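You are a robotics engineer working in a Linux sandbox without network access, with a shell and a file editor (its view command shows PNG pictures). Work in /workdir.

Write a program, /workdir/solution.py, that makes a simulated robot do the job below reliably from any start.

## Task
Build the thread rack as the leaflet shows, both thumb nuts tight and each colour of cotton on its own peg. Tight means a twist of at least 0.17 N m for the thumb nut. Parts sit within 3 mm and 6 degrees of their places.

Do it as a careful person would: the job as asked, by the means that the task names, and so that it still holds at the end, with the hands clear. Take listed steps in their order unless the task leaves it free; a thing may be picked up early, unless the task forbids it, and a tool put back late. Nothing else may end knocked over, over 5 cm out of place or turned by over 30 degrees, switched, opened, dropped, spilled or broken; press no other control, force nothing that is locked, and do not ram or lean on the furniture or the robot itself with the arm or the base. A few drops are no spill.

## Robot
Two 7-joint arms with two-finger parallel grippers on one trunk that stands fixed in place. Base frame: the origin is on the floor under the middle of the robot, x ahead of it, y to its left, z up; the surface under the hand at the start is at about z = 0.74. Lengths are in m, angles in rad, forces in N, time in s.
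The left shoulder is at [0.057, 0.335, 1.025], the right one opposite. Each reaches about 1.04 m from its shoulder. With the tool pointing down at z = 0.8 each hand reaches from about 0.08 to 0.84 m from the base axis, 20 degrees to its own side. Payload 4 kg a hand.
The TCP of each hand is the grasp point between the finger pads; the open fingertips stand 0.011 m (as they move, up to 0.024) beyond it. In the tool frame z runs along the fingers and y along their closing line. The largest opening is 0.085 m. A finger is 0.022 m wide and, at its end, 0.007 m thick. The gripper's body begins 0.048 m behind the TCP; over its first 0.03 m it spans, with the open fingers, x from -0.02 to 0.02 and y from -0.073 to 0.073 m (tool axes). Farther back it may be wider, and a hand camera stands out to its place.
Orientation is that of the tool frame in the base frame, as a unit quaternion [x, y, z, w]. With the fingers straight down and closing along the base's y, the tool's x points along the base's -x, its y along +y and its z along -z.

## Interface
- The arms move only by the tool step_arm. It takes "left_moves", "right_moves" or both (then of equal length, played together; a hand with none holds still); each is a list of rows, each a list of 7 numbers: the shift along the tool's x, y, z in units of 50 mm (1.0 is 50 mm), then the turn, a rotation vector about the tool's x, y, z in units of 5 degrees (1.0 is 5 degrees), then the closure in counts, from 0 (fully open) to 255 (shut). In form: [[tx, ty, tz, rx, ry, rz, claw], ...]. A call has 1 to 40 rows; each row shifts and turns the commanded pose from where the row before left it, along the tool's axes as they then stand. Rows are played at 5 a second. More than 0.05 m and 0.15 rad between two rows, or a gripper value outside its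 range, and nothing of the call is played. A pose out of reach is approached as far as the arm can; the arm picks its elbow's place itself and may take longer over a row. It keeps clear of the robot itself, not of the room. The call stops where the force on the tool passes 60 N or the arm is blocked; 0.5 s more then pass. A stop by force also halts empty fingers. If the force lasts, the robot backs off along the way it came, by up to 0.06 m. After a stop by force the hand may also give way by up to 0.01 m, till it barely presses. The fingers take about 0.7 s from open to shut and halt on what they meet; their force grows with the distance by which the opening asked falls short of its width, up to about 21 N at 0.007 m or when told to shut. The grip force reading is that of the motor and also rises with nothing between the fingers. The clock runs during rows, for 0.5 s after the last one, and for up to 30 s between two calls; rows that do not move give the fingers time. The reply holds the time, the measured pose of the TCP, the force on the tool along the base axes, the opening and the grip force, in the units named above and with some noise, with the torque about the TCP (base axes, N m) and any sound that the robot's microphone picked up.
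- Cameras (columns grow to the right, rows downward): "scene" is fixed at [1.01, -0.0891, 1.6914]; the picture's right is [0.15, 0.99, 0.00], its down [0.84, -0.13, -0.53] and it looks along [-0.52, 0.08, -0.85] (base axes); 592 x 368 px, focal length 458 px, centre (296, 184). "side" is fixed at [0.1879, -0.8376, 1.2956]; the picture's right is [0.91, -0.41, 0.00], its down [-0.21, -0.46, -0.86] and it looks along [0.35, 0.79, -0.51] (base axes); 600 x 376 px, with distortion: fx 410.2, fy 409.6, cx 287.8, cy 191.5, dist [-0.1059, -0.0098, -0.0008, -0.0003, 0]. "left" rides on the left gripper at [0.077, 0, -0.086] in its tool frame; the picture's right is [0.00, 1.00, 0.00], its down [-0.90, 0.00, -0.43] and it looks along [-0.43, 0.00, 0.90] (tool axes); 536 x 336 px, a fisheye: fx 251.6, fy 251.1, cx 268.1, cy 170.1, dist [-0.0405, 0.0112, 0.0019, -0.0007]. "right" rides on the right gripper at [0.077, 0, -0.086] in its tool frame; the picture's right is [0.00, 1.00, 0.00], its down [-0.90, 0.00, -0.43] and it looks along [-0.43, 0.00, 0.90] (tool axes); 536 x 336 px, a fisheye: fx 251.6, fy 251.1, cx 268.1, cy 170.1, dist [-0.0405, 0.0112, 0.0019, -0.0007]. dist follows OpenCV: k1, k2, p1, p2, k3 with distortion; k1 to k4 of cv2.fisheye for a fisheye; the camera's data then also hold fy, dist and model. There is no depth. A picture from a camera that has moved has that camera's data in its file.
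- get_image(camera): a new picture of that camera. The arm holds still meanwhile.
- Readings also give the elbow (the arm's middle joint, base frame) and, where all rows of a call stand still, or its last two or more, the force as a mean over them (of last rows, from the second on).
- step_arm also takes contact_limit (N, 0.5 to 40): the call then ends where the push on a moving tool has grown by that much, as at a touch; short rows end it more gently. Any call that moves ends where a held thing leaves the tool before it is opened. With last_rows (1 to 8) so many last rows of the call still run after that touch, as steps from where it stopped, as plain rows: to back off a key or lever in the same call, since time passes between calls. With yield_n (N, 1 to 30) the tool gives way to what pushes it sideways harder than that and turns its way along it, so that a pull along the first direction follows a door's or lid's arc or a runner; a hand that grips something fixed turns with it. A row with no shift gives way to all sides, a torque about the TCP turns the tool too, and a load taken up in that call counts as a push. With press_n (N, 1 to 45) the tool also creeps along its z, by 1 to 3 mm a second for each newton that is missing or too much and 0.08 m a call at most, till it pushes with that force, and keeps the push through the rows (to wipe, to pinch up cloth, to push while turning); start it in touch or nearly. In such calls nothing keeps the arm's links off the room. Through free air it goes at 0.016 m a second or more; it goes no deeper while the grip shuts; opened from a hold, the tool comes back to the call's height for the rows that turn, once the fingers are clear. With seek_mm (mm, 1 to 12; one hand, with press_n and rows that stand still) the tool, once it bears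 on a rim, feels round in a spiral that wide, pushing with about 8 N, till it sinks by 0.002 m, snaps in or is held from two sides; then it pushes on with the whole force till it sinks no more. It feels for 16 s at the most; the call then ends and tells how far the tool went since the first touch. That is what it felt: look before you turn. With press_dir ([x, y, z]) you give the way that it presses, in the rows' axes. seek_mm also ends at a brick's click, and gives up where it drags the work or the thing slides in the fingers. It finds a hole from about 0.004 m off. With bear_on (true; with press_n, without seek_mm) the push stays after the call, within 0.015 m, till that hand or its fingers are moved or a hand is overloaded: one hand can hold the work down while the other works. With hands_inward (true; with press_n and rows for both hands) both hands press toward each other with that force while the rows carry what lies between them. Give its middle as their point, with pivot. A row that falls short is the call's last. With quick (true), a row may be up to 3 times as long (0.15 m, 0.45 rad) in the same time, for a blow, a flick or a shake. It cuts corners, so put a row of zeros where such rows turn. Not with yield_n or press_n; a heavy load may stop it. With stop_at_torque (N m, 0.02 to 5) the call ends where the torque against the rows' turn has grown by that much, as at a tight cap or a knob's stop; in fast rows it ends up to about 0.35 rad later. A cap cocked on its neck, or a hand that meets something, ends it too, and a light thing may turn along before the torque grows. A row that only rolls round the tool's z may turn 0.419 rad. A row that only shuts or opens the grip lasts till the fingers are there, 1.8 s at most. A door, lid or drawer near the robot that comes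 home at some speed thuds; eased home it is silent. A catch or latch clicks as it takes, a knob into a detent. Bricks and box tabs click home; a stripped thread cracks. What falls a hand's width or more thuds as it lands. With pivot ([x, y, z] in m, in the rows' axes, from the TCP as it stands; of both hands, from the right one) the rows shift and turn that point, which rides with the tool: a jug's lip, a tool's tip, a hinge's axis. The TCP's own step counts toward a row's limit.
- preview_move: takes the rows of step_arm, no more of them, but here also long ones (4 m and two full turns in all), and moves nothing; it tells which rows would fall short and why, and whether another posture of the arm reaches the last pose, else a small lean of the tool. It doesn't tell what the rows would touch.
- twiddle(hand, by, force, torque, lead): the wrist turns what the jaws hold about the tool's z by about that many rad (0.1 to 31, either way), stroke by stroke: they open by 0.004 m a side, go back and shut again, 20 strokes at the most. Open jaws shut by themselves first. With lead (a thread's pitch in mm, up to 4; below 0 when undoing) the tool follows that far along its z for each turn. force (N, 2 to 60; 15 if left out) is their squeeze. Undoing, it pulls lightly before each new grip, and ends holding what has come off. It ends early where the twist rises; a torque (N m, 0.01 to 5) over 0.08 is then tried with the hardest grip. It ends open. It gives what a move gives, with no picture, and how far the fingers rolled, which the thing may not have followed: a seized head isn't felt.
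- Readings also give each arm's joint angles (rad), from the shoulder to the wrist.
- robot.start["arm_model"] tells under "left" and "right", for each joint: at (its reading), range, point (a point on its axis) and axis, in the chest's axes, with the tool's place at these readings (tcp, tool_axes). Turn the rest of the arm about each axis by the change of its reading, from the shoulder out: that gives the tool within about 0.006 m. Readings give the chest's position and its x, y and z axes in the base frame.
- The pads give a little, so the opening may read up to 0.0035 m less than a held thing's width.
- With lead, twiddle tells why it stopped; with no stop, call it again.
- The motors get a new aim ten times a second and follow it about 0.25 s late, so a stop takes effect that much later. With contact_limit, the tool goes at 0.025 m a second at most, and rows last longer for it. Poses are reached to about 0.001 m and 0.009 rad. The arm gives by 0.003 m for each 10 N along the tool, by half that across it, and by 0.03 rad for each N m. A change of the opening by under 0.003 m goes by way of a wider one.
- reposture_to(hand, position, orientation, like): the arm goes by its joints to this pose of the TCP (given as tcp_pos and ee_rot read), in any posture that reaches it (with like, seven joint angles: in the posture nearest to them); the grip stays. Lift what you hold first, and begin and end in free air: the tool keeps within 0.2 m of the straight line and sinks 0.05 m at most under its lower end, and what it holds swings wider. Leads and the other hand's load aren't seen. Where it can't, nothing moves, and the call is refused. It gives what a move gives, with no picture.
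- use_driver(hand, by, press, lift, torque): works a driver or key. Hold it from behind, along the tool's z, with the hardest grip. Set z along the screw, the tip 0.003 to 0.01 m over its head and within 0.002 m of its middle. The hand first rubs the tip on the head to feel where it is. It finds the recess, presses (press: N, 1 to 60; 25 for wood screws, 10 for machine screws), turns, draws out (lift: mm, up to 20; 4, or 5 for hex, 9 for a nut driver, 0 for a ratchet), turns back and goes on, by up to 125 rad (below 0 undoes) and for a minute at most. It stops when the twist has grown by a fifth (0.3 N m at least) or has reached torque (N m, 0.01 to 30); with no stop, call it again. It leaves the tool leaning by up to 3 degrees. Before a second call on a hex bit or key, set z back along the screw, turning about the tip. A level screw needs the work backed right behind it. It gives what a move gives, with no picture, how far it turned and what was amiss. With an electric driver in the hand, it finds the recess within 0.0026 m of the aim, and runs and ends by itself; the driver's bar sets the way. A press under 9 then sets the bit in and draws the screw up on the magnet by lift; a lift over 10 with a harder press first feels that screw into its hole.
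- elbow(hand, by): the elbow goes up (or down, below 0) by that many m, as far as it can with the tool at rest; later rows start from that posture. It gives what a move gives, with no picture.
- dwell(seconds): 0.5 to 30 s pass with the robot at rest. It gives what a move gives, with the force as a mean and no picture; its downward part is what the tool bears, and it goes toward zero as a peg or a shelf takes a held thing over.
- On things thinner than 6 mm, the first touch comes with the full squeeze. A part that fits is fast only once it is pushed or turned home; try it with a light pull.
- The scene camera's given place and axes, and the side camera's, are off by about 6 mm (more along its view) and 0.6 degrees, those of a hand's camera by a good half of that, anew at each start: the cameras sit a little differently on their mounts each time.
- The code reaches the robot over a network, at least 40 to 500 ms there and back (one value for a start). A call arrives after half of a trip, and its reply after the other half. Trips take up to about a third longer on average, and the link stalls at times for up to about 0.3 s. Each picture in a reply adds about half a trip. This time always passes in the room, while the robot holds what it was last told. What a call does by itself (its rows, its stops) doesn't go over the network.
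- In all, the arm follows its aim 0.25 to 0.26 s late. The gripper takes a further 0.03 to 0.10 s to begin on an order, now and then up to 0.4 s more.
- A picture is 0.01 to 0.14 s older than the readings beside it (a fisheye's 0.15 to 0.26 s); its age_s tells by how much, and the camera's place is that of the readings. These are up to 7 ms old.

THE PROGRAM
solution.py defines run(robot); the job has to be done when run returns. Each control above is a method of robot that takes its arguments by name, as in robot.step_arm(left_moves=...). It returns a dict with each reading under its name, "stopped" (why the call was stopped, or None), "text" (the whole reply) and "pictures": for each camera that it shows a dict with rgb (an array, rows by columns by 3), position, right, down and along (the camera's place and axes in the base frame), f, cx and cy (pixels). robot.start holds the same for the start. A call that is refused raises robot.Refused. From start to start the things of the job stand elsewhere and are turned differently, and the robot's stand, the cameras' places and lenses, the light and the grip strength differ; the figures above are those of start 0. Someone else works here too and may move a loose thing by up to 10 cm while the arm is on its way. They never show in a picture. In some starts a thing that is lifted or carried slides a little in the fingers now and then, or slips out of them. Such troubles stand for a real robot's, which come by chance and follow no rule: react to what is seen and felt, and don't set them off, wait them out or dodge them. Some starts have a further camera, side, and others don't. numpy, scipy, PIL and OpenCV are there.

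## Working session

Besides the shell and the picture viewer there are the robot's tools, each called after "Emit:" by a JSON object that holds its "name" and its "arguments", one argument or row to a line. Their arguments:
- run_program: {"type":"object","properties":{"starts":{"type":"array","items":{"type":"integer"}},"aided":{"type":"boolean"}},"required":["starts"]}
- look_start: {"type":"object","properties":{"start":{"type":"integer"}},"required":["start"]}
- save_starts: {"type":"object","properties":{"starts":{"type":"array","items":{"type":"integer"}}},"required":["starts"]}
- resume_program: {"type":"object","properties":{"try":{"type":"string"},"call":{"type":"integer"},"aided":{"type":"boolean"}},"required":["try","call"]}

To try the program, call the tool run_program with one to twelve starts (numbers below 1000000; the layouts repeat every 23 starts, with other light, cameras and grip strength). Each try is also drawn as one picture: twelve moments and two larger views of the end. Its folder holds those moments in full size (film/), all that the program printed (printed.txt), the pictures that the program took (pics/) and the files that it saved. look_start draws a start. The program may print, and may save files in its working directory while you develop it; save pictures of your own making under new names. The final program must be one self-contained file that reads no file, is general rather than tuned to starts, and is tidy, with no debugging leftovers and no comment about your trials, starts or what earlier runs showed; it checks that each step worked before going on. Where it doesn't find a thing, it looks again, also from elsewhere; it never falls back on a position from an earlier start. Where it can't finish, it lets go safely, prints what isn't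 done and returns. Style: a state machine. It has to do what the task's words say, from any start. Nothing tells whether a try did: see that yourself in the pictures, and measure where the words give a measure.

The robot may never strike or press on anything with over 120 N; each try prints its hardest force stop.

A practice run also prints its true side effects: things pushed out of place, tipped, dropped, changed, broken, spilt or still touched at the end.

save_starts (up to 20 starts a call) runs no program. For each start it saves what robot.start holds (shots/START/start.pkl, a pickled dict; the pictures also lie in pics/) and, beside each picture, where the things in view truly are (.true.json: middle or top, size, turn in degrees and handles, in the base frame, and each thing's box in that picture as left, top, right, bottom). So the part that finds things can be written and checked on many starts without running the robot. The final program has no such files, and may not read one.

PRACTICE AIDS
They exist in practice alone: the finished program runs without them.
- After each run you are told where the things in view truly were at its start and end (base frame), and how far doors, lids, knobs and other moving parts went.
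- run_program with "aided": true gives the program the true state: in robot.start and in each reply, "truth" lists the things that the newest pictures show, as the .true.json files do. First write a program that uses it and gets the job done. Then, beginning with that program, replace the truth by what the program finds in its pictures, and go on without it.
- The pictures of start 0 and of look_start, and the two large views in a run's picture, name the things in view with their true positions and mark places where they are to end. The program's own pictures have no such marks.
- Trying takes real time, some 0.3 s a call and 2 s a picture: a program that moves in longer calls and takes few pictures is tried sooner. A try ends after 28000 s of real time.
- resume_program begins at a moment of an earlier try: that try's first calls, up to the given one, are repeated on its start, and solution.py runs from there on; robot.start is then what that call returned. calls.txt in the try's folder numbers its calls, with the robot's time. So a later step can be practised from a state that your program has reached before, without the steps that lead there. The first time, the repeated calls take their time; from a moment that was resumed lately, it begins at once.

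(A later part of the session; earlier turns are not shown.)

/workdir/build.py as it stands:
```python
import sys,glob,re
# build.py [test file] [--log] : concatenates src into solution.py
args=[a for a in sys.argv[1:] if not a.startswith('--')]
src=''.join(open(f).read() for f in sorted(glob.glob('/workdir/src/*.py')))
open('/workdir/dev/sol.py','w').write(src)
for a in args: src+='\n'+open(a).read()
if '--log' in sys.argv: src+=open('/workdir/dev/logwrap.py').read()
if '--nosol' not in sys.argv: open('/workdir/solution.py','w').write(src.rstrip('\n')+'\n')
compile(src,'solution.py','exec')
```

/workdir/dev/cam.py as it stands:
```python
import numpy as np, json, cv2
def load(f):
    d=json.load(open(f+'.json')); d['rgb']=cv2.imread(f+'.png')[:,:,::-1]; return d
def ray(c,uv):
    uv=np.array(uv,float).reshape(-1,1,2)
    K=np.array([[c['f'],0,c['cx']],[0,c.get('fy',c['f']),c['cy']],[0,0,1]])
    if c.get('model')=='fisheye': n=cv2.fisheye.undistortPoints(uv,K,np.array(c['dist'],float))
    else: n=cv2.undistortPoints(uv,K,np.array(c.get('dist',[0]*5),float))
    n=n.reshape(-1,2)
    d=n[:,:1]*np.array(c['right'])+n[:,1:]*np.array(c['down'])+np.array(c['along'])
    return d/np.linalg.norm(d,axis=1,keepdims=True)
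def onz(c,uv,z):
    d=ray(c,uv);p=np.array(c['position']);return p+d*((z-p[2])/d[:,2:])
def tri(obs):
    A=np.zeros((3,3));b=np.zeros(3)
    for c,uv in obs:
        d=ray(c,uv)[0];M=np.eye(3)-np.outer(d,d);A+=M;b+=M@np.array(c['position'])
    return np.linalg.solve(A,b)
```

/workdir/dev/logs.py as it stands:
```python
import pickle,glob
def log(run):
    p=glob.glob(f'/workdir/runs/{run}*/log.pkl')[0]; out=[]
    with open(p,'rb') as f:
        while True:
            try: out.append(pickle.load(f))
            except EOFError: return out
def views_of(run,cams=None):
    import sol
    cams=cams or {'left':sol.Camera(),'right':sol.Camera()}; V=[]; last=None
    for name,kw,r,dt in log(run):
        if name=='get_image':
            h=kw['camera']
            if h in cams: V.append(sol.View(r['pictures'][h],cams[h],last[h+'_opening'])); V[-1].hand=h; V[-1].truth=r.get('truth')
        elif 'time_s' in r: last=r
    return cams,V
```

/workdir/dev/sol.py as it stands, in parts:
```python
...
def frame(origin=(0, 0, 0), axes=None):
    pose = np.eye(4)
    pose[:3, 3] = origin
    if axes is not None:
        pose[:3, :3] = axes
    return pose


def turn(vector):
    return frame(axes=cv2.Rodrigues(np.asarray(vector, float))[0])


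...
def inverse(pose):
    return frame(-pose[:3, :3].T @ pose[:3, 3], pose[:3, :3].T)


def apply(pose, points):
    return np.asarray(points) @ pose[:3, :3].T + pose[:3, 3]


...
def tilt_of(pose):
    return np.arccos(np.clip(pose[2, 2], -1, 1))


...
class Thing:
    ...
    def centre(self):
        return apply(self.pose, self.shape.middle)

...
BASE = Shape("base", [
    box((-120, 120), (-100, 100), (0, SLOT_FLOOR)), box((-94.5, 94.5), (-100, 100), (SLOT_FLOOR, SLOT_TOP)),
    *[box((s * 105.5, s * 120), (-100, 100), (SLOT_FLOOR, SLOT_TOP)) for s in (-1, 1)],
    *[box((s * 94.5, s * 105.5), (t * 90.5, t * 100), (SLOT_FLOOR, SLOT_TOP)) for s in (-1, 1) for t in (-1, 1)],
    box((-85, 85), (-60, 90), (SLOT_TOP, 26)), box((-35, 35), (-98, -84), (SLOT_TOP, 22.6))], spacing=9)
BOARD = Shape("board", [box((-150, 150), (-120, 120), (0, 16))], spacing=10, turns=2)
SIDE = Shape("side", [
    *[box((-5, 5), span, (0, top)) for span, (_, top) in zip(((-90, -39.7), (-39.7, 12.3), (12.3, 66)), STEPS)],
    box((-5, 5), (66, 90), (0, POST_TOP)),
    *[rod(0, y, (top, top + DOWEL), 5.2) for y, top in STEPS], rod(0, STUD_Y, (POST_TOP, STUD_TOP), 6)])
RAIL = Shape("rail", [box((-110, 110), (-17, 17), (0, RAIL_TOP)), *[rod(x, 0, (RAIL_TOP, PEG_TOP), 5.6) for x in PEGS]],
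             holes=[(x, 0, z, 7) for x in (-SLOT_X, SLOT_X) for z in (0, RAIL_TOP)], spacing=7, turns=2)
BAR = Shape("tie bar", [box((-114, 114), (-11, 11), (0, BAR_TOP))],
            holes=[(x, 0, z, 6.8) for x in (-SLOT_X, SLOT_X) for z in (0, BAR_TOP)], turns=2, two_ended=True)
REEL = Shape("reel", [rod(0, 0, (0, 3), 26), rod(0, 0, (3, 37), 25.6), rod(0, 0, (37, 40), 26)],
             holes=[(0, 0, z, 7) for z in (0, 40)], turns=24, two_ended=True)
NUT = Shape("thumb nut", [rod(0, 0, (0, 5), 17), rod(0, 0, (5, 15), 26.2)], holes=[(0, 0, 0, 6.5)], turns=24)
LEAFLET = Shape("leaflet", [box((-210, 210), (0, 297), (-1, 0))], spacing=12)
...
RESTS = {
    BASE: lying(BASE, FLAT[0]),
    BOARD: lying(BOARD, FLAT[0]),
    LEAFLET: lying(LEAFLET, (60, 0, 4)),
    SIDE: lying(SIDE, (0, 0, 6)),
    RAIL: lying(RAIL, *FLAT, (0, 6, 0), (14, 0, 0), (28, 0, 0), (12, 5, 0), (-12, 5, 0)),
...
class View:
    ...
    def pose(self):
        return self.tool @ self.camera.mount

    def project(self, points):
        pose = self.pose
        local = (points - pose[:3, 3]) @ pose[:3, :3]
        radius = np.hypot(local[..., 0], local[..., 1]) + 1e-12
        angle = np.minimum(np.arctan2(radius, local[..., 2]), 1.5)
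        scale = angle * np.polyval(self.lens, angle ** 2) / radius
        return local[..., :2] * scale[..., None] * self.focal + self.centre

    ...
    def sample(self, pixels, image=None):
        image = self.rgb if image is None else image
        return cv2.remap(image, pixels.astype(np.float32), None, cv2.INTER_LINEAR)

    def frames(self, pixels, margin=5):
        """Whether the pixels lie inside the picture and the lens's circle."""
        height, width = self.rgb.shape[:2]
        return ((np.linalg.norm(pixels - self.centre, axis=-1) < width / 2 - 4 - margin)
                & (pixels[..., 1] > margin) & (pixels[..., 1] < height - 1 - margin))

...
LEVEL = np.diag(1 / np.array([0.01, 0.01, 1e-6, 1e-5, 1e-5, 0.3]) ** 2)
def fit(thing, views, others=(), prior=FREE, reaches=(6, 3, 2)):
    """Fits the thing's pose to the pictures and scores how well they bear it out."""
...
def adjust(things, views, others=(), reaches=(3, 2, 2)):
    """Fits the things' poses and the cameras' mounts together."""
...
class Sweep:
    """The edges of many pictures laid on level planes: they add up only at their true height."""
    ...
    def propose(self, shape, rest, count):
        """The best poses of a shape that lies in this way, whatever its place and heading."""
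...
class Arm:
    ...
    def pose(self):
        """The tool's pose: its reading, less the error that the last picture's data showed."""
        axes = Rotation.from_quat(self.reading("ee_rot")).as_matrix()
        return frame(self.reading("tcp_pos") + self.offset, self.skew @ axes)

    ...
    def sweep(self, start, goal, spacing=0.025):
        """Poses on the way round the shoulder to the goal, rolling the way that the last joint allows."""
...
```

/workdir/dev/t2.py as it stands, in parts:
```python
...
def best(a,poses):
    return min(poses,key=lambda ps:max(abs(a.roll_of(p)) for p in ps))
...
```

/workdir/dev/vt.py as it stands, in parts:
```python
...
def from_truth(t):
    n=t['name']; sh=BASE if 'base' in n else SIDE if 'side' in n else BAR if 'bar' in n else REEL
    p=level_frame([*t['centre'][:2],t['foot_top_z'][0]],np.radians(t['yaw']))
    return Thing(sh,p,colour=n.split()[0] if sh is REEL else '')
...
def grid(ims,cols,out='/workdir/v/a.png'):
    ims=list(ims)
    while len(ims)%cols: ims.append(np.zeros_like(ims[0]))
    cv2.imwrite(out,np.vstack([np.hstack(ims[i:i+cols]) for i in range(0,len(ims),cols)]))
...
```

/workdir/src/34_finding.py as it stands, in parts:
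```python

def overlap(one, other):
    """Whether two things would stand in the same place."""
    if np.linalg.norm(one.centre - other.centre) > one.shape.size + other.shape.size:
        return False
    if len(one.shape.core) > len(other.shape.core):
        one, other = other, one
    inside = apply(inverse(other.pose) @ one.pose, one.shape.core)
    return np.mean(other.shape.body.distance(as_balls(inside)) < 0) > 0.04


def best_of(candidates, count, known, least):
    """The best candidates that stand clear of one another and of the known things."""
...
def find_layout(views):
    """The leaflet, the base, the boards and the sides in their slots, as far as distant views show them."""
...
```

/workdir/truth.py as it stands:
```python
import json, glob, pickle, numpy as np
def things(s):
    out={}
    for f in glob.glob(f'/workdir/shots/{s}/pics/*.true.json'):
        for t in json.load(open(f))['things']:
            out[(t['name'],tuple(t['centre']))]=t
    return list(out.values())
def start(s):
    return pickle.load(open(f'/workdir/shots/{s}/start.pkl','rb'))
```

Emit:
{"name": "run_program", "arguments": {
  "starts": [1,4,5,7,8,19,22],
  "aided": true
}}

```text
start 1: the program ran to its end; ended at 177 s after 109 calls; force stops 0; side effects: none; picture: runs/013_start1/film.png
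truly, at the start (base frame, m): rack base middle [0.682, 0.062, 0.753], turned 56.0 degrees; red cotton reel middle [0.636, 0.306, 0.76], turned -126.0 degrees; orange cotton reel middle [0.427, 0.124, 0.776], turned 50.0 degrees; yellow cotton reel middle [0.592, 0.414, 0.76], turned -164.0 degrees; pink cotton reel middle [0.515, 0.203, 0.776], turned -85.0 degrees; green cotton reel middle [0.524, 0.096, 0.753], turned 41.0 degrees; teal cotton reel middle [0.366, 0.294, 0.776], turned 110.0 degrees; blue cotton reel middle [0.339, 0.236, 0.776], turned -25.0 degrees; purple cotton reel middle [0.508, 0.449, 0.76], turned 56.0 degrees; white cotton reel middle [0.368, 0.137, 0.776], turned -161.0 degrees; grey cotton reel middle [0.397, 0.063, 0.76], turned -50.0 degrees; brown cotton reel middle [0.395, 0.177, 0.776], turned 124.0 degrees; black cotton reel middle [0.297, 0.285, 0.76], turned 172.0 degrees; dark tie bar middle [0.501, 0.289, 0.761], turned -48.0 degrees; stepped side middle [0.878, -0.126, 0.836], turned -136.0 degrees; stepped side middle [0.919, -0.086, 0.836], turned -136.0 degrees
truly, at the end (base frame, m): rack base middle [0.682, 0.062, 0.753], turned 56.0 degrees; red cotton reel middle [0.636, 0.306, 0.76], turned -126.0 degrees; orange cotton reel middle [0.427, 0.124, 0.776], turned 50.0 degrees; yellow cotton reel middle [0.592, 0.414, 0.76], turned -164.0 degrees; pink cotton reel middle [0.515, 0.203, 0.776], turned -85.0 degrees; green cotton reel middle [0.524, 0.096, 0.753], turned 41.0 degrees; teal cotton reel middle [0.366, 0.294, 0.776], turned 110.0 degrees; blue cotton reel middle [0.339, 0.236, 0.776], turned -25.0 degrees; purple cotton reel middle [0.508, 0.449, 0.76], turned 56.0 degrees; white cotton reel middle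 [0.368, 0.137, 0.776], turned -161.0 degrees; grey cotton reel middle [0.397, 0.063, 0.76], turned -50.0 degrees; brown cotton reel middle [0.395, 0.177, 0.776], turned 124.0 degrees; black cotton reel middle [0.297, 0.285, 0.76], turned 172.0 degrees; dark tie bar middle [0.501, 0.289, 0.761], turned -48.0 degrees; stepped side middle [0.878, -0.126, 0.836], turned -136.0 degrees; stepped side middle [0.919, -0.086, 0.836], turned -136.0 degrees
[0.52, 0.57, 0.54, 0.53, 0.48, 0.46]
50 176.7

start 4: the program ran to its end; ended at 173 s after 108 calls; force stops 0; side effects: none; picture: runs/013_start4/film.png
truly, at the start (base frame, m): rack base middle [0.701, -0.048, 0.753], turned -48.0 degrees; red cotton reel middle [0.648, 0.281, 0.76], turned -158.0 degrees; orange cotton reel middle [0.554, 0.245, 0.776], turned 119.0 degrees; yellow cotton reel middle [0.552, -0.119, 0.76], turned 56.0 degrees; pink cotton reel middle [0.728, 0.127, 0.76], turned -21.0 degrees; green cotton reel middle [0.612, -0.162, 0.76], turned 151.0 degrees; teal cotton reel middle [0.306, 0.073, 0.76], turned -106.0 degrees; blue cotton reel middle [0.441, 0.071, 0.776], turned 78.0 degrees; purple cotton reel middle [0.374, 0.231, 0.76], turned 73.0 degrees; white cotton reel middle [0.433, 0.003, 0.776], turned -90.0 degrees; grey cotton reel middle [0.383, 0.12, 0.776], turned 14.0 degrees; brown cotton reel middle [0.576, 0.329, 0.76], turned 160.0 degrees; black cotton reel middle [0.502, -0.085, 0.76], turned 0.0 degrees; dark tie bar middle [0.527, 0.18, 0.761], turned -45.0 degrees; stepped side middle [0.948, -0.203, 0.836], turned -132.0 degrees; stepped side middle [0.986, -0.16, 0.836], turned -132.0 degrees
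truly, at the end (base frame, m): rack base middle [0.701, -0.048, 0.753], turned -48.0 degrees; red cotton reel middle [0.648, 0.281, 0.76], turned -158.0 degrees; orange cotton reel middle [0.554, 0.245, 0.776], turned 119.0 degrees; yellow cotton reel middle [0.552, -0.119, 0.76], turned 56.0 degrees; pink cotton reel middle [0.728, 0.127, 0.76], turned -21.0 degrees; green cotton reel middle [0.612, -0.162, 0.76], turned 151.0 degrees; teal cotton reel middle [0.306, 0.073, 0.76], turned -106.0 degrees; blue cotton reel middle [0.441, 0.071, 0.776], turned 78.0 degrees; purple cotton reel middle [0.374, 0.231, 0.76], turned 73.0 degrees; white cotton reel middle [0.433, 0.003, 0.776], turned -90.0 degrees; grey cotton reel middle [0.383, 0.12, 0.776], turned 14.0 degrees; brown cotton reel middle [0.576, 0.329, 0.76], turned 160.0 degrees; black cotton reel middle [0.502, -0.085, 0.76], turned 0.0 degrees; dark tie bar middle [0.527, 0.18, 0.761], turned -45.0 degrees; stepped side middle [0.948, -0.203, 0.836], turned -132.0 degrees; stepped side middle [0.986, -0.16, 0.836], turned -132.0 degrees
[0.61, 0.54, 0.55, 0.53, 0.5, 0.48]
50 172.5

start 5: the program ran to its end; ended at 184 s after 108 calls; force stops 0; side effects: none; picture: runs/013_start5/film.png
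truly, at the start (base frame, m): rack base middle [0.691, 0.089, 0.753], turned -44.0 degrees; red cotton reel middle [0.45, 0.245, 0.776], turned -132.0 degrees; orange cotton reel middle [0.433, 0.322, 0.776], turned -117.0 degrees; yellow cotton reel middle [0.532, 0.392, 0.776], turned 44.0 degrees; pink cotton reel middle [0.35, 0.23, 0.776], turned -27.0 degrees; green cotton reel middle [0.681, 0.266, 0.753], turned -125.0 degrees; teal cotton reel middle [0.593, 0.409, 0.76], turned 12.0 degrees; blue cotton reel middle [0.599, 0.349, 0.776], turned 48.0 degrees; purple cotton reel middle [0.295, 0.291, 0.76], turned 80.0 degrees; white cotton reel middle [0.559, 0.29, 0.776], turned 53.0 degrees; grey cotton reel middle [0.379, 0.146, 0.76], turned -122.0 degrees; brown cotton reel middle [0.598, 0.246, 0.776], turned -114.0 degrees; black cotton reel middle [0.563, 0.189, 0.776], turned -74.0 degrees; dark tie bar middle [0.4, 0.404, 0.745], turned 45.0 degrees; stepped side middle [0.937, -0.045, 0.836], turned -126.0 degrees; stepped side middle [0.97, 0.001, 0.836], turned -126.0 degrees
truly, at the end (base frame, m): rack base middle [0.691, 0.089, 0.753], turned -44.0 degrees; red cotton reel middle [0.45, 0.245, 0.776], turned -132.0 degrees; orange cotton reel middle [0.433, 0.322, 0.776], turned -117.0 degrees; yellow cotton reel middle [0.532, 0.392, 0.776], turned 44.0 degrees; pink cotton reel middle [0.35, 0.23, 0.776], turned -27.0 degrees; green cotton reel middle [0.681, 0.266, 0.753], turned -125.0 degrees; teal cotton reel middle [0.593, 0.409, 0.76], turned 12.0 degrees; blue cotton reel middle [0.599, 0.349, 0.776], turned 48.0 degrees; purple cotton reel middle [0.295, 0.291, 0.76], turned 80.0 degrees; white cotton reel middle [0.559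, 0.29, 0.776], turned 53.0 degrees; grey cotton reel middle [0.379, 0.146, 0.76], turned -122.0 degrees; brown cotton reel middle [0.598, 0.246, 0.776], turned -114.0 degrees; black cotton reel middle [0.563, 0.189, 0.776], turned -74.0 degrees; dark tie bar middle [0.4, 0.404, 0.745], turned 45.0 degrees; stepped side middle [0.937, -0.045, 0.836], turned -126.0 degrees; stepped side middle [0.97, 0.001, 0.836], turned -126.0 degrees
[0.74, 0.55, 0.58, 0.54, 0.51, 0.5]
50 184.0

start 7: the program ran to its end; ended at 227 s after 108 calls; force stops 0; side effects: none; picture: runs/013_start7/film.png
truly, at the start (base frame, m): rack base middle [0.423, -0.473, 0.753], turned -84.0 degrees; red cotton reel middle [0.603, -0.173, 0.76], turned -89.0 degrees; orange cotton reel middle [0.249, -0.194, 0.776], turned 11.0 degrees; yellow cotton reel middle [0.283, -0.153, 0.776], turned 178.0 degrees; pink cotton reel middle [0.569, -0.258, 0.76], turned -104.0 degrees; green cotton reel middle [0.268, -0.252, 0.776], turned -79.0 degrees; teal cotton reel middle [0.348, -0.224, 0.776], turned 151.0 degrees; blue cotton reel middle [0.229, -0.148, 0.76], turned 144.0 degrees; purple cotton reel middle [0.26, -0.053, 0.76], turned 143.0 degrees; white cotton reel middle [0.526, -0.083, 0.776], turned 97.0 degrees; grey cotton reel middle [0.347, -0.302, 0.776], turned 65.0 degrees; brown cotton reel middle [0.521, -0.247, 0.776], turned -72.0 degrees; black cotton reel middle [0.214, -0.259, 0.76], turned 80.0 degrees; dark tie bar middle [0.45, -0.195, 0.761], turned -90.0 degrees; stepped side middle [0.469, -0.784, 0.836], turned 171.0 degrees; stepped side middle [0.525, -0.793, 0.836], turned 171.0 degrees
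truly, at the end (base frame, m): rack base middle [0.423, -0.473, 0.753], turned -84.0 degrees; red cotton reel middle [0.603, -0.173, 0.76], turned -89.0 degrees; orange cotton reel middle [0.249, -0.194, 0.776], turned 11.0 degrees; yellow cotton reel middle [0.283, -0.153, 0.776], turned 178.0 degrees; pink cotton reel middle [0.569, -0.258, 0.76], turned -104.0 degrees; green cotton reel middle [0.268, -0.252, 0.776], turned -79.0 degrees; teal cotton reel middle [0.348, -0.224, 0.776], turned 151.0 degrees; blue cotton reel middle [0.229, -0.148, 0.76], turned 144.0 degrees; purple cotton reel middle [0.26, -0.053, 0.76], turned 143.0 degrees; white cotton reel middle [0.526, -0.083, 0.776], turned 97.0 degrees; grey cotton reel middle [0.347, -0.302, 0.776], turned 65.0 degrees; brown cotton reel middle [0.521, -0.247, 0.776], turned -72.0 degrees; black cotton reel middle [0.214, -0.259, 0.76], turned 80.0 degrees; dark tie bar middle [0.45, -0.195, 0.761], turned -90.0 degrees; stepped side middle [0.469, -0.784, 0.836], turned 171.0 degrees; stepped side middle [0.525, -0.793, 0.836], turned 171.0 degrees
[0.63, 0.58, 0.55, 0.52, 0.55, 0.53]
50 227.1

start 8: the program ran to its end; ended at 194 s after 108 calls; force stops 0; side effects: none; picture: runs/013_start8/film.png
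truly, at the start (base frame, m): rack base middle [0.382, -0.424, 0.753], turned -89.0 degrees; red cotton reel middle [0.209, -0.259, 0.76], turned 140.0 degrees; orange cotton reel middle [0.579, -0.177, 0.753], turned -106.0 degrees; yellow cotton reel middle [0.216, -0.14, 0.76], turned 33.0 degrees; pink cotton reel middle [0.611, -0.12, 0.76], turned 163.0 degrees; green cotton reel middle [0.555, -0.398, 0.76], turned 30.0 degrees; teal cotton reel middle [0.457, -0.079, 0.776], turned 168.0 degrees; blue cotton reel middle [0.274, -0.207, 0.776], turned 75.0 degrees; purple cotton reel middle [0.228, -0.2, 0.76], turned -177.0 degrees; white cotton reel middle [0.306, -0.071, 0.776], turned 44.0 degrees; grey cotton reel middle [0.435, -0.006, 0.76], turned -179.0 degrees; brown cotton reel middle [0.227, -0.411, 0.76], turned 157.0 degrees; black cotton reel middle [0.515, -0.042, 0.776], turned -115.0 degrees; dark tie bar middle [0.438, -0.227, 0.761], turned 168.0 degrees; stepped side middle [0.493, -0.738, 0.836], turned 180.0 degrees; stepped side middle [0.55, -0.739, 0.836], turned 180.0 degrees
truly, at the end (base frame, m): rack base middle [0.382, -0.424, 0.753], turned -89.0 degrees; red cotton reel middle [0.209, -0.259, 0.76], turned 140.0 degrees; orange cotton reel middle [0.579, -0.177, 0.753], turned -106.0 degrees; yellow cotton reel middle [0.216, -0.14, 0.76], turned 33.0 degrees; pink cotton reel middle [0.611, -0.12, 0.76], turned 163.0 degrees; green cotton reel middle [0.555, -0.398, 0.76], turned 30.0 degrees; teal cotton reel middle [0.457, -0.079, 0.776], turned 168.0 degrees; blue cotton reel middle [0.274, -0.207, 0.776], turned 75.0 degrees; purple cotton reel middle [0.228, -0.2, 0.76], turned -177.0 degrees; white cotton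 reel middle [0.306, -0.071, 0.776], turned 44.0 degrees; grey cotton reel middle [0.435, -0.006, 0.76], turned -179.0 degrees; brown cotton reel middle [0.227, -0.411, 0.76], turned 157.0 degrees; black cotton reel middle [0.515, -0.042, 0.776], turned -115.0 degrees; dark tie bar middle [0.438, -0.227, 0.761], turned 168.0 degrees; stepped side middle [0.493, -0.738, 0.836], turned 180.0 degrees; stepped side middle [0.55, -0.739, 0.836], turned 180.0 degrees
[0.63, 0.54, 0.57, 0.54, 0.57, 0.55]
50 194.1

start 19: the program ran to its end; ended at 222 s after 111 calls; force stops 0; side effects: none; picture: runs/013_start19/film.png
truly, at the start (base frame, m): rack base middle [0.46, -0.43, 0.753], turned -91.0 degrees; red cotton reel middle [0.39, -0.286, 0.762], turned -120.0 degrees; orange cotton reel middle [0.277, -0.37, 0.76], turned 51.0 degrees; yellow cotton reel middle [0.44, -0.2, 0.776], turned 89.0 degrees; pink cotton reel middle [0.628, -0.105, 0.76], turned -157.0 degrees; green cotton reel middle [0.397, -0.131, 0.776], turned 8.0 degrees; teal cotton reel middle [0.624, -0.03, 0.76], turned 65.0 degrees; blue cotton reel middle [0.553, -0.004, 0.76], turned -102.0 degrees; purple cotton reel middle [0.314, -0.311, 0.76], turned -144.0 degrees; white cotton reel middle [0.614, -0.335, 0.76], turned 66.0 degrees; grey cotton reel middle [0.556, -0.287, 0.753], turned -10.0 degrees; brown cotton reel middle [0.326, -0.262, 0.776], turned -46.0 degrees; black cotton reel middle [0.39, 0.004, 0.76], turned -62.0 degrees; dark tie bar middle [0.5, -0.145, 0.761], turned -90.0 degrees; stepped side middle [0.521, -0.747, 0.836], turned -175.0 degrees; stepped side middle [0.578, -0.742, 0.836], turned -175.0 degrees
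truly, at the end (base frame, m): rack base middle [0.46, -0.43, 0.753], turned -91.0 degrees; red cotton reel middle [0.39, -0.286, 0.762], turned -120.0 degrees; orange cotton reel middle [0.277, -0.37, 0.76], turned 51.0 degrees; yellow cotton reel middle [0.44, -0.2, 0.776], turned 89.0 degrees; pink cotton reel middle [0.628, -0.105, 0.76], turned -157.0 degrees; green cotton reel middle [0.397, -0.131, 0.776], turned 8.0 degrees; teal cotton reel middle [0.624, -0.03, 0.76], turned 65.0 degrees; blue cotton reel middle [0.553, -0.004, 0.76], turned -102.0 degrees; purple cotton reel middle [0.314, -0.311, 0.76], turned -144.0 degrees; white cotton reel middle [0.614, -0.335, 0.76], turned 66.0 degrees; grey cotton reel middle [0.556, -0.287, 0.753], turned -10.0 degrees; brown cotton reel middle [0.326, -0.262, 0.776], turned -46.0 degrees; black cotton reel middle [0.39, 0.004, 0.76], turned -62.0 degrees; dark tie bar middle [0.5, -0.145, 0.761], turned -90.0 degrees; stepped side middle [0.521, -0.747, 0.836], turned -175.0 degrees; stepped side middle [0.578, -0.742, 0.836], turned -175.0 degrees
[0.7, 0.58, 0.62, 0.53, 0.61, 0.58]
50 221.6

start 22: the program ran to its end; ended at 175 s after 108 calls; force stops 0; side effects: none; picture: runs/013_start22/film.png
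truly, at the start (base frame, m): rack base middle [0.689, 0.025, 0.753], turned -45.0 degrees; red cotton reel middle [0.559, -0.11, 0.76], turned -168.0 degrees; orange cotton reel middle [0.535, -0.017, 0.76], turned 178.0 degrees; yellow cotton reel middle [0.596, -0.073, 0.76], turned 37.0 degrees; pink cotton reel middle [0.666, 0.351, 0.76], turned 45.0 degrees; green cotton reel middle [0.599, 0.343, 0.76], turned -40.0 degrees; teal cotton reel middle [0.416, 0.346, 0.76], turned -88.0 degrees; blue cotton reel middle [0.309, 0.235, 0.76], turned 65.0 degrees; purple cotton reel middle [0.593, 0.123, 0.766], turned 51.0 degrees; white cotton reel middle [0.635, 0.301, 0.76], turned -6.0 degrees; grey cotton reel middle [0.432, 0.063, 0.776], turned 14.0 degrees; brown cotton reel middle [0.277, 0.199, 0.76], turned -51.0 degrees; black cotton reel middle [0.361, 0.083, 0.76], turned 150.0 degrees; dark tie bar middle [0.527, 0.251, 0.761], turned -45.0 degrees; stepped side middle [0.937, -0.143, 0.836], turned -130.0 degrees; stepped side middle [0.974, -0.099, 0.836], turned -130.0 degrees
truly, at the end (base frame, m): rack base middle [0.689, 0.025, 0.753], turned -45.0 degrees; red cotton reel middle [0.559, -0.11, 0.76], turned -168.0 degrees; orange cotton reel middle [0.535, -0.017, 0.76], turned 178.0 degrees; yellow cotton reel middle [0.596, -0.073, 0.76], turned 37.0 degrees; pink cotton reel middle [0.666, 0.351, 0.76], turned 45.0 degrees; green cotton reel middle [0.599, 0.343, 0.76], turned -40.0 degrees; teal cotton reel middle [0.416, 0.346, 0.76], turned -88.0 degrees; blue cotton reel middle [0.309, 0.235, 0.76], turned 65.0 degrees; purple cotton reel middle [0.593, 0.123, 0.766], turned 51.0 degrees; white cotton reel middle [0.635,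 0.301, 0.76], turned -6.0 degrees; grey cotton reel middle [0.432, 0.063, 0.776], turned 14.0 degrees; brown cotton reel middle [0.277, 0.199, 0.76], turned -51.0 degrees; black cotton reel middle [0.361, 0.083, 0.76], turned 150.0 degrees; dark tie bar middle [0.527, 0.251, 0.761], turned -45.0 degrees; stepped side middle [0.937, -0.143, 0.836], turned -130.0 degrees; stepped side middle [0.974, -0.099, 0.836], turned -130.0 degrees
[0.72, 0.55, 0.62, 0.5, 0.54, 0.52]
50 174.9
```

```bash
cd /workdir
cd dev && mkdir -p cache && cat > q11.py <<'EOF'
from vt import *
from logs import *
import pickle
for s in map(int,sys.argv[1:]):
    c,V=views_of(f'013_start{s}')
    for v in V: v.truth=None
    t0=time.time(); F=find_layout(V[:10]); m0=[k.mount for k in c.values()]
    K=[t for t in F if t.shape is not LEAFLET]
    adjust(K,V,F,(3,2,2)); t1=time.time()-t0
    print(s,'%.1fs'%t1,[round(fit(Thing(t.shape,t.pose),V[10:],[o for o in F if o is not t],LEVEL,(2,)).score,2) for t in K],[(inverse(m)@k.mount)[:3,3] for m,k in zip(m0,c.values())])
    tt=true_things(s)
    for t in K:
        if t.shape in (BASE,SIDE):
            o=min((from_truth(x) for x in tt if 'reel' not in x['name']),key=lambda o:np.linalg.norm(o.centre-t.centre)); print('   ',t,((t.pose-o.pose)[:3,3]*1000).round(1),'tilt %.2f'%np.degrees(tilt_of(t.pose)),end='')
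    print()
    pickle.dump((c,V,[(t.shape.name,t.pose) for t in F]),open(f'cache/{s}.pkl','wb'))
EOF
cat >> vt.py <<'EOF'
SHAPES={s.name:s for s in (BASE,BOARD,LEAFLET,SIDE,RAIL,BAR,REEL,NUT)}
def cached(s):
    import pickle
    c,V,F=pickle.load(open(f'/workdir/dev/cache/{s}.pkl','rb')); return c,V,[Thing(SHAPES[n],p) for n,p in F]
def ortho(V,pose,xs,ys,pitch=0.001,power=12):
    a=np.arange(*xs,pitch); b=np.arange(*ys,pitch)[::-1]; A,B=np.meshgrid(a,b); P=apply(pose,np.dstack([A,B,0*A])); tot=0; W=0
    for v in V:
        uv=v.project(P); e=v.pose[:3,3]; d=np.linalg.norm(P-e,axis=-1); w=(np.abs((e-pose[:3,3])@pose[:3,2])/d*0.3/d)**power*v.sample(uv,v.free)
        tot=tot+w[...,None]*v.sample(uv); W=W+w
    return np.clip(1.25*tot/(W[...,None]+1e-30),0,255).astype(np.uint8)[...,::-1].copy()
EOF
python3 q11.py 1 4 5 7 > o1.txt & python3 q11.py 8 19 22 > o2.txt; wait; cat o1.txt o2.txt
python3 -c "
from vt import *
ims=[]
for s in (1,4,5,8,19,22):
    c,V,F=cached(s); B=[t for t in F if t.shape is BOARD]; sd=[t for t in F if t.shape is SIDE][0]
    b=max(B,key=lambda t:np.linalg.norm(t.centre-sd.centre)); p=b.pose@frame([0,0,.02])
    if p[0,0]<0: p=p@turn(np.pi*Z)
    ims.append(ortho(V[10:],p,(-.25,.25),(-.2,.2),0.0008,30))
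grid(ims,3)"
```

```text
1 7.2s [0.7, 0.63, 0.66, 0.57, 0.58] [array([-0.0048, -0.0008,  0.0008]), array([-0.0038, -0.0074, -0.0009])]
    base [ 0.1 -0.2 -0. ] tilt 0.00    side [ 0.1 -0.1 -0. ] tilt 0.17    side [-0.  -0.6  0. ] tilt 0.12
4 6.8s [0.69, 0.7, 0.68, 0.6, 0.59] [array([-0.0032, -0.0015,  0.0009]), array([-0.0015, -0.0019,  0.0011])]
    base [ 0.9 -0.5  0. ] tilt 0.00    side [0.3 0.2 0.2] tilt 0.24    side [ 0.5 -0.4  0.2] tilt 0.27
5 7.8s [0.71, 0.73, 0.62, 0.59, 0.57] [array([-0.0025, -0.0016,  0.0002]), array([-0.0007, -0.0019,  0.0011])]
    base [ 0.2  0.1 -0. ] tilt 0.00    side [-1.   0.2 -0.3] tilt 0.31    side [-0.5  0.3 -0.4] tilt 0.34
7 5.8s [0.74, 0.63, 0.66, 0.65, 0.64] [array([-0.0007, -0.0024,  0.0002]), array([ 0.    , -0.0008, -0.0007])]
    base [ 0.2  0.9 -0. ] tilt 0.00    side [-0.4  0.8 -0.1] tilt 0.25    side [ 0.1  0.8 -0.1] tilt 0.26
8 7.0s [0.72, 0.65, 0.65, 0.6, 0.6] [array([ 0.0003, -0.0021,  0.0007]), array([ 0.0001, -0.0016, -0.0002])]
    base [ 0.3  0.  -0. ] tilt 0.00    side [ 0.1 -0.1 -0.2] tilt 0.19    side [ 0.1  0.7 -0.2] tilt 0.22
19 6.0s [0.75, 0.72, 0.66, 0.66, 0.67] [array([-0.0006, -0.0033, -0.0004]), array([-0.0004, -0.0019, -0.0002])]
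    base [-0.5  0.6 -0. ] tilt 0.00    side [ 0.1  0.4 -0.1] tilt 0.09    side [-0.   0.5 -0.1] tilt 0.14
22 8.2s [0.72, 0.71, 0.67, 0.63, 0.61] [array([-0.0004, -0.0013, -0.0002]), array([-0.0013, -0.0019,  0.0001])]
    base [ 0.  -0.4  0. ] tilt 0.00    side [-0.8  0.2 -0.3] tilt 0.17    side [-0.7 -0.3 -0.4] tilt 0.20
```

View /workdir/v/a.png

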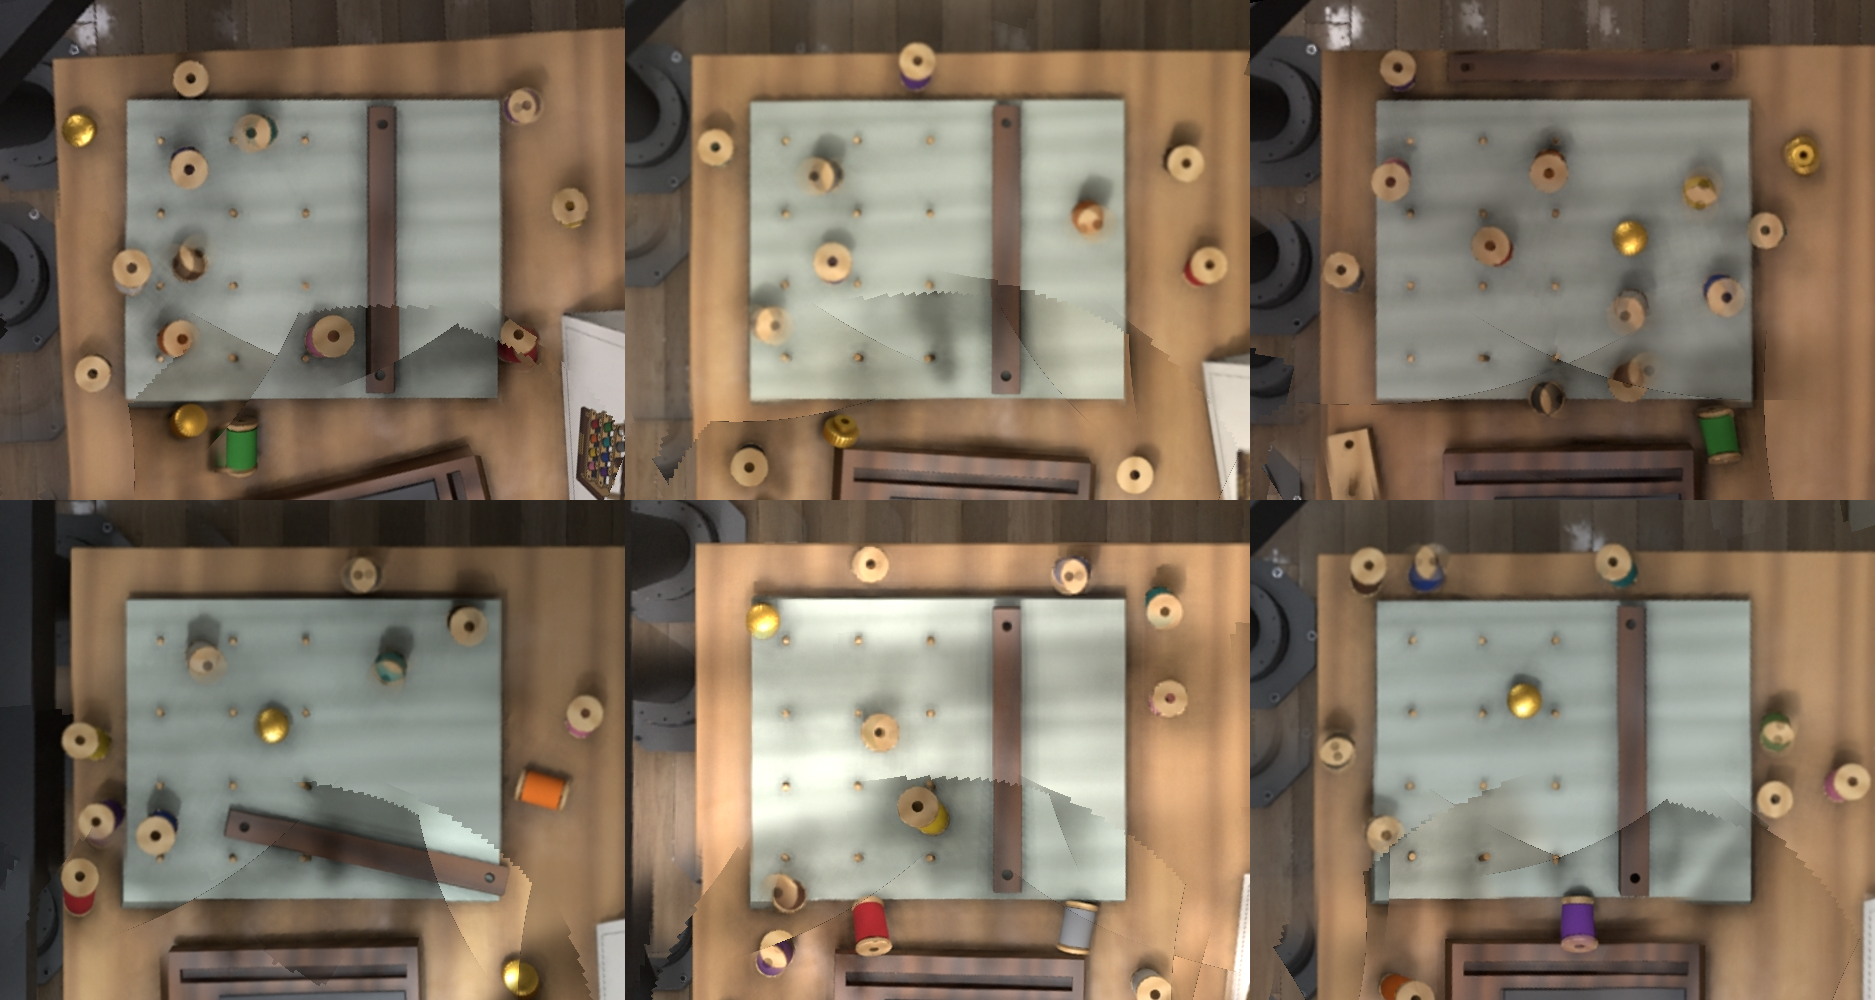

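```bash
cd /workdir && cat >> src/34_finding.py <<'EOF'


def views_on(point, views, count):
    """The views that show the point best."""
    def remoteness(view):
        pixel = view.project(point)
        if not view.frames(pixel, 12) or not view.free[int(pixel[1]), int(pixel[0])]:
            return np.inf
        return np.linalg.norm(view.pose[:3, 3] - point)

    return [view for view in sorted(views, key=remoteness)[:count] if remoteness(view) < np.inf]


def candidates_for(shape, sweep, known, count):
    """Proposals for each way in which the shape can lie, fitted to the pictures."""
    candidates = []
    for rest in RESTS[shape]:
        fresh = (thing for thing in sweep.propose(shape, rest, 8 * count)
                 if not any(overlap(thing, other, 0.25) for other in known))
        for thing in itertools.islice(fresh, count):
            thing.p = thing.score; thing.rest = rest
            candidates.append(fit(thing, views_on(thing.centre, sweep.views, 6), known, reaches=(4, 2)))
    return candidates
EOF
python3 - <<'EOF'
s=open('/workdir/src/34_finding.py').read()
s=s.replace("def overlap(one, other):","def overlap(one, other, share=0.04):").replace("< 0) > 0.04","< 0) > share")
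open('/workdir/src/34_finding.py','w').write(s)
EOF
python3 build.py --nosol; cd dev; cat > q12.py <<'EOF'
from vt import *
for s in map(int,sys.argv[1:]):
    c,V,F=cached(s); tt=true_things(s)
    P=np.vstack([apply(t.pose,t.shape.corners) for t in F if t.shape in (BASE,BOARD)])
    sw=Sweep(V[10:],P.min(0)-.15,P.max(0)+.15); known=list(F); print('start',s,sw.cells)
    for sh,n,k in ((RAIL,3,4),(BAR,1,3),(REEL,12,14),(NUT,2,6)):
        t0=time.time(); C=candidates_for(sh,sw,known,k); B=best_of(C,n+3,known,0.1)
        def err(t):
            d=[np.linalg.norm(np.array(x['centre'])-t.centre) for x in tt if sh.name in x['name']]
            return '%.0f'%(1000*min(d)) if d else '%d,%d'%tuple(t.centre[:2]*1000)
        print(sh.name,'%.1fs'%(time.time()-t0),' '.join('%.2f/%.2f(t%.0f:%s)'%(t.score,t.p,np.degrees(tilt_of(t.pose)),err(t)) for t in B))
        known+=B[:n]
EOF
python3 q12.py 1 4 5 7 > o1.txt & python3 q12.py 8 19 22 > o2.txt; wait; cat o1.txt o2.txt
```

```text
start 1 [528 560]
rail 11.6s 0.67/0.63(t7:625,-169) 0.64/0.53(t1:875,-193) 0.61/0.54(t0:835,-302) 0.24/0.42(t13:289,286)
tie bar 1.7s 0.80/0.67(t3:1) 0.48/0.42(t23:318) 0.34/0.51(t17:347) 0.28/0.51(t1:433)
reel 3.8s 0.77/0.79(t1:1) 0.73/0.51(t2:1) 0.71/0.48(t1:1) 0.71/0.66(t2:1) 0.70/0.67(t1:0) 0.70/0.47(t1:1) 0.67/0.72(t1:1) 0.66/0.40(t2:0) 0.66/0.54(t1:0) 0.66/0.74(t2:0) 0.61/0.35(t2:1) 0.54/0.48(t92:1) 0.42/0.33(t78:33) 0.39/0.22(t36:110) 0.37/0.30(t15:96)
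thumb nut 0.8s 0.58/0.51(t4:257,195) 0.53/0.44(t5:480,86) 0.33/0.34(t20:208,259) 0.29/0.34(t16:216,252) 0.28/0.27(t19:248,-38)
start 4 [552 544]
rail 18.7s 0.74/0.83(t2:745,-364) 0.69/0.57(t0:906,-249) 0.69/0.55(t0:861,-356) 0.25/0.46(t11:361,213) 0.16/0.44(t8:598,57)
tie bar 3.0s 0.80/0.70(t0:1) 0.44/0.68(t6:609) 0.22/0.44(t8:107)
reel 3.7s 0.68/0.73(t4:2) 0.67/0.47(t1:1) 0.67/0.65(t3:1) 0.67/0.67(t4:1) 0.65/0.64(t0:1) 0.65/0.45(t0:1) 0.65/0.65(t2:2) 0.64/0.48(t0:1) 0.62/0.73(t2:2) 0.62/0.60(t4:2) 0.61/0.69(t1:0) 0.54/0.32(t2:1) 0.49/0.28(t29:237) 0.39/0.22(t13:92) 0.38/0.24(t6:109)
thumb nut 0.7s 0.53/0.52(t2:793,78) 0.49/0.30(t15:998,42) 0.43/0.30(t9:1215,-445) 0.36/0.20(t141:1243,-487) 0.35/0.31(t8:568,348)
start 5 [544 536]
rail 14.7s 0.71/0.79(t1:557,-8) 0.70/0.58(t1:899,-96) 0.70/0.53(t0:860,-148) 0.23/0.53(t5:411,399) 0.18/0.55(t2:408,396)
tie bar 2.3s 0.39/0.49(t3:24) 0.36/0.44(t0:34) 0.31/0.48(t23:432)
reel 3.7s 0.72/0.70(t1:1) 0.72/0.52(t2:1) 0.71/0.57(t1:1) 0.70/0.71(t1:1) 0.69/0.45(t1:1) 0.68/0.53(t1:1) 0.67/0.68(t2:1) 0.66/0.44(t0:1) 0.63/0.47(t1:1) 0.63/0.50(t2:1) 0.62/0.29(t2:1) 0.59/0.48(t90:1) 0.40/0.22(t43:249) 0.39/0.18(t4:161) 0.39/0.30(t100:54)
thumb nut 0.8s 0.66/0.57(t5:570,472) 0.57/0.49(t2:520,328) 0.32/0.31(t5:472,475) 0.27/0.32(t25:329,335) 0.27/0.49(t10:572,471)
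start 7 [320 576]
rail 10.2s 0.75/0.81(t1:248,-483) 0.73/0.59(t0:267,-756) 0.73/0.57(t0:359,-845) 0.19/0.46(t11:401,-330) 0.14/0.42(t24:362,-61) 0.14/0.54(t5:446,-197)
tie bar 1.6s 0.80/0.67(t0:0) 0.30/0.49(t1:131) 0.20/0.41(t9:331)
reel 3.5s 0.73/0.72(t1:0) 0.71/0.67(t2:1) 0.70/0.49(t1:1) 0.68/0.53(t1:1) 0.68/0.71(t1:1) 0.68/0.48(t1:1) 0.67/0.74(t2:1) 0.66/0.47(t2:1) 0.66/0.57(t1:1) 0.66/0.48(t1:1) 0.64/0.34(t1:0) 0.60/0.68(t2:1) 0.50/0.22(t22:313) 0.42/0.23(t68:804) 0.40/0.18(t11:160)
thumb nut 0.8s 0.61/0.47(t1:460,-46) 0.59/0.41(t2:600,-111) 0.30/0.29(t44:507,-1031) 0.29/0.24(t164:704,-1012) 0.27/0.26(t14:597,-1038)
start 8 [320 568]
rail 7.4s 0.74/0.55(t0:277,-794) 0.72/0.55(t1:365,-738) 0.25/0.55(t2:180,-96) 0.23/0.48(t5:365,-1) 0.20/0.59(t12:395,-280)
tie bar 1.3s 0.70/0.58(t4:0) 0.30/0.47(t31:360) 0.27/0.41(t11:54) 0.22/0.42(t14:381)
reel 2.7s 0.70/0.76(t1:0) 0.69/0.65(t1:0) 0.69/0.47(t2:1) 0.68/0.71(t3:1) 0.68/0.46(t2:1) 0.68/0.48(t1:0) 0.68/0.64(t1:1) 0.66/0.67(t1:0) 0.64/0.68(t2:1) 0.60/0.52(t90:1) 0.60/0.76(t1:1) 0.59/0.28(t3:1) 0.59/0.27(t69:251) 0.49/0.23(t29:200) 0.33/0.36(t72:605)
thumb nut 0.6s 0.62/0.47(t3:363,-126) 0.59/0.46(t4:561,-326) 0.40/0.29(t16:620,-101) 0.36/0.20(t162:646,-405) 0.26/0.30(t35:505,-977)
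start 19 [312 584]
rail 9.8s 0.74/0.59(t0:458,-752) 0.71/0.53(t0:397,-790) 0.68/0.44(t18:273,-608) 0.21/0.39(t4:452,-281) 0.19/0.42(t8:278,-157) 0.18/0.40(t7:434,2)
tie bar 1.6s 0.83/0.69(t1:1) 0.75/0.43(t11:372) 0.31/0.44(t24:499) 0.26/0.41(t25:484)
reel 3.4s 0.76/0.76(t1:1) 0.74/0.72(t1:1) 0.73/0.66(t2:1) 0.72/0.55(t2:1) 0.71/0.56(t1:1) 0.71/0.64(t1:1) 0.71/0.47(t1:1) 0.71/0.49(t1:1) 0.67/0.62(t1:1) 0.65/0.56(t56:1) 0.63/0.62(t1:1) 0.62/0.43(t90:3) 0.54/0.22(t6:207) 0.51/0.22(t15:252) 0.46/0.24(t65:661)
thumb nut 0.8s 0.61/0.54(t4:610,-426) 0.60/0.36(t1:304,-39) 0.46/0.20(t166:697,-368) 0.26/0.30(t39:555,-976) 0.22/0.22(t145:194,-795)
start 22 [544 552]
rail 16.3s 0.75/0.57(t0:853,-240) 0.74/0.58(t1:895,-190) 0.61/0.61(t29:779,-323) 0.24/0.50(t8:841,-445) 0.24/0.45(t25:366,281) 0.21/0.47(t15:409,335)
tie bar 2.7s 0.84/0.68(t2:1) 0.35/0.49(t4:435) 0.30/0.42(t6:764) 0.22/0.41(t22:450)
reel 3.8s 0.69/0.69(t1:1) 0.68/0.65(t2:1) 0.68/0.68(t2:2) 0.68/0.69(t4:2) 0.67/0.67(t3:2) 0.67/0.57(t1:2) 0.66/0.68(t4:1) 0.65/0.66(t2:1) 0.62/0.58(t1:2) 0.60/0.45(t2:0) 0.59/0.66(t1:1) 0.51/0.49(t55:1) 0.40/0.21(t12:222) 0.36/0.27(t90:113) 0.35/0.28(t12:366)
thumb nut 0.9s 0.65/0.46(t5:437,218) 0.53/0.52(t3:791,135) 0.38/0.30(t8:956,109) 0.35/0.31(t25:660,369) 0.32/0.26(t4:627,318)
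```

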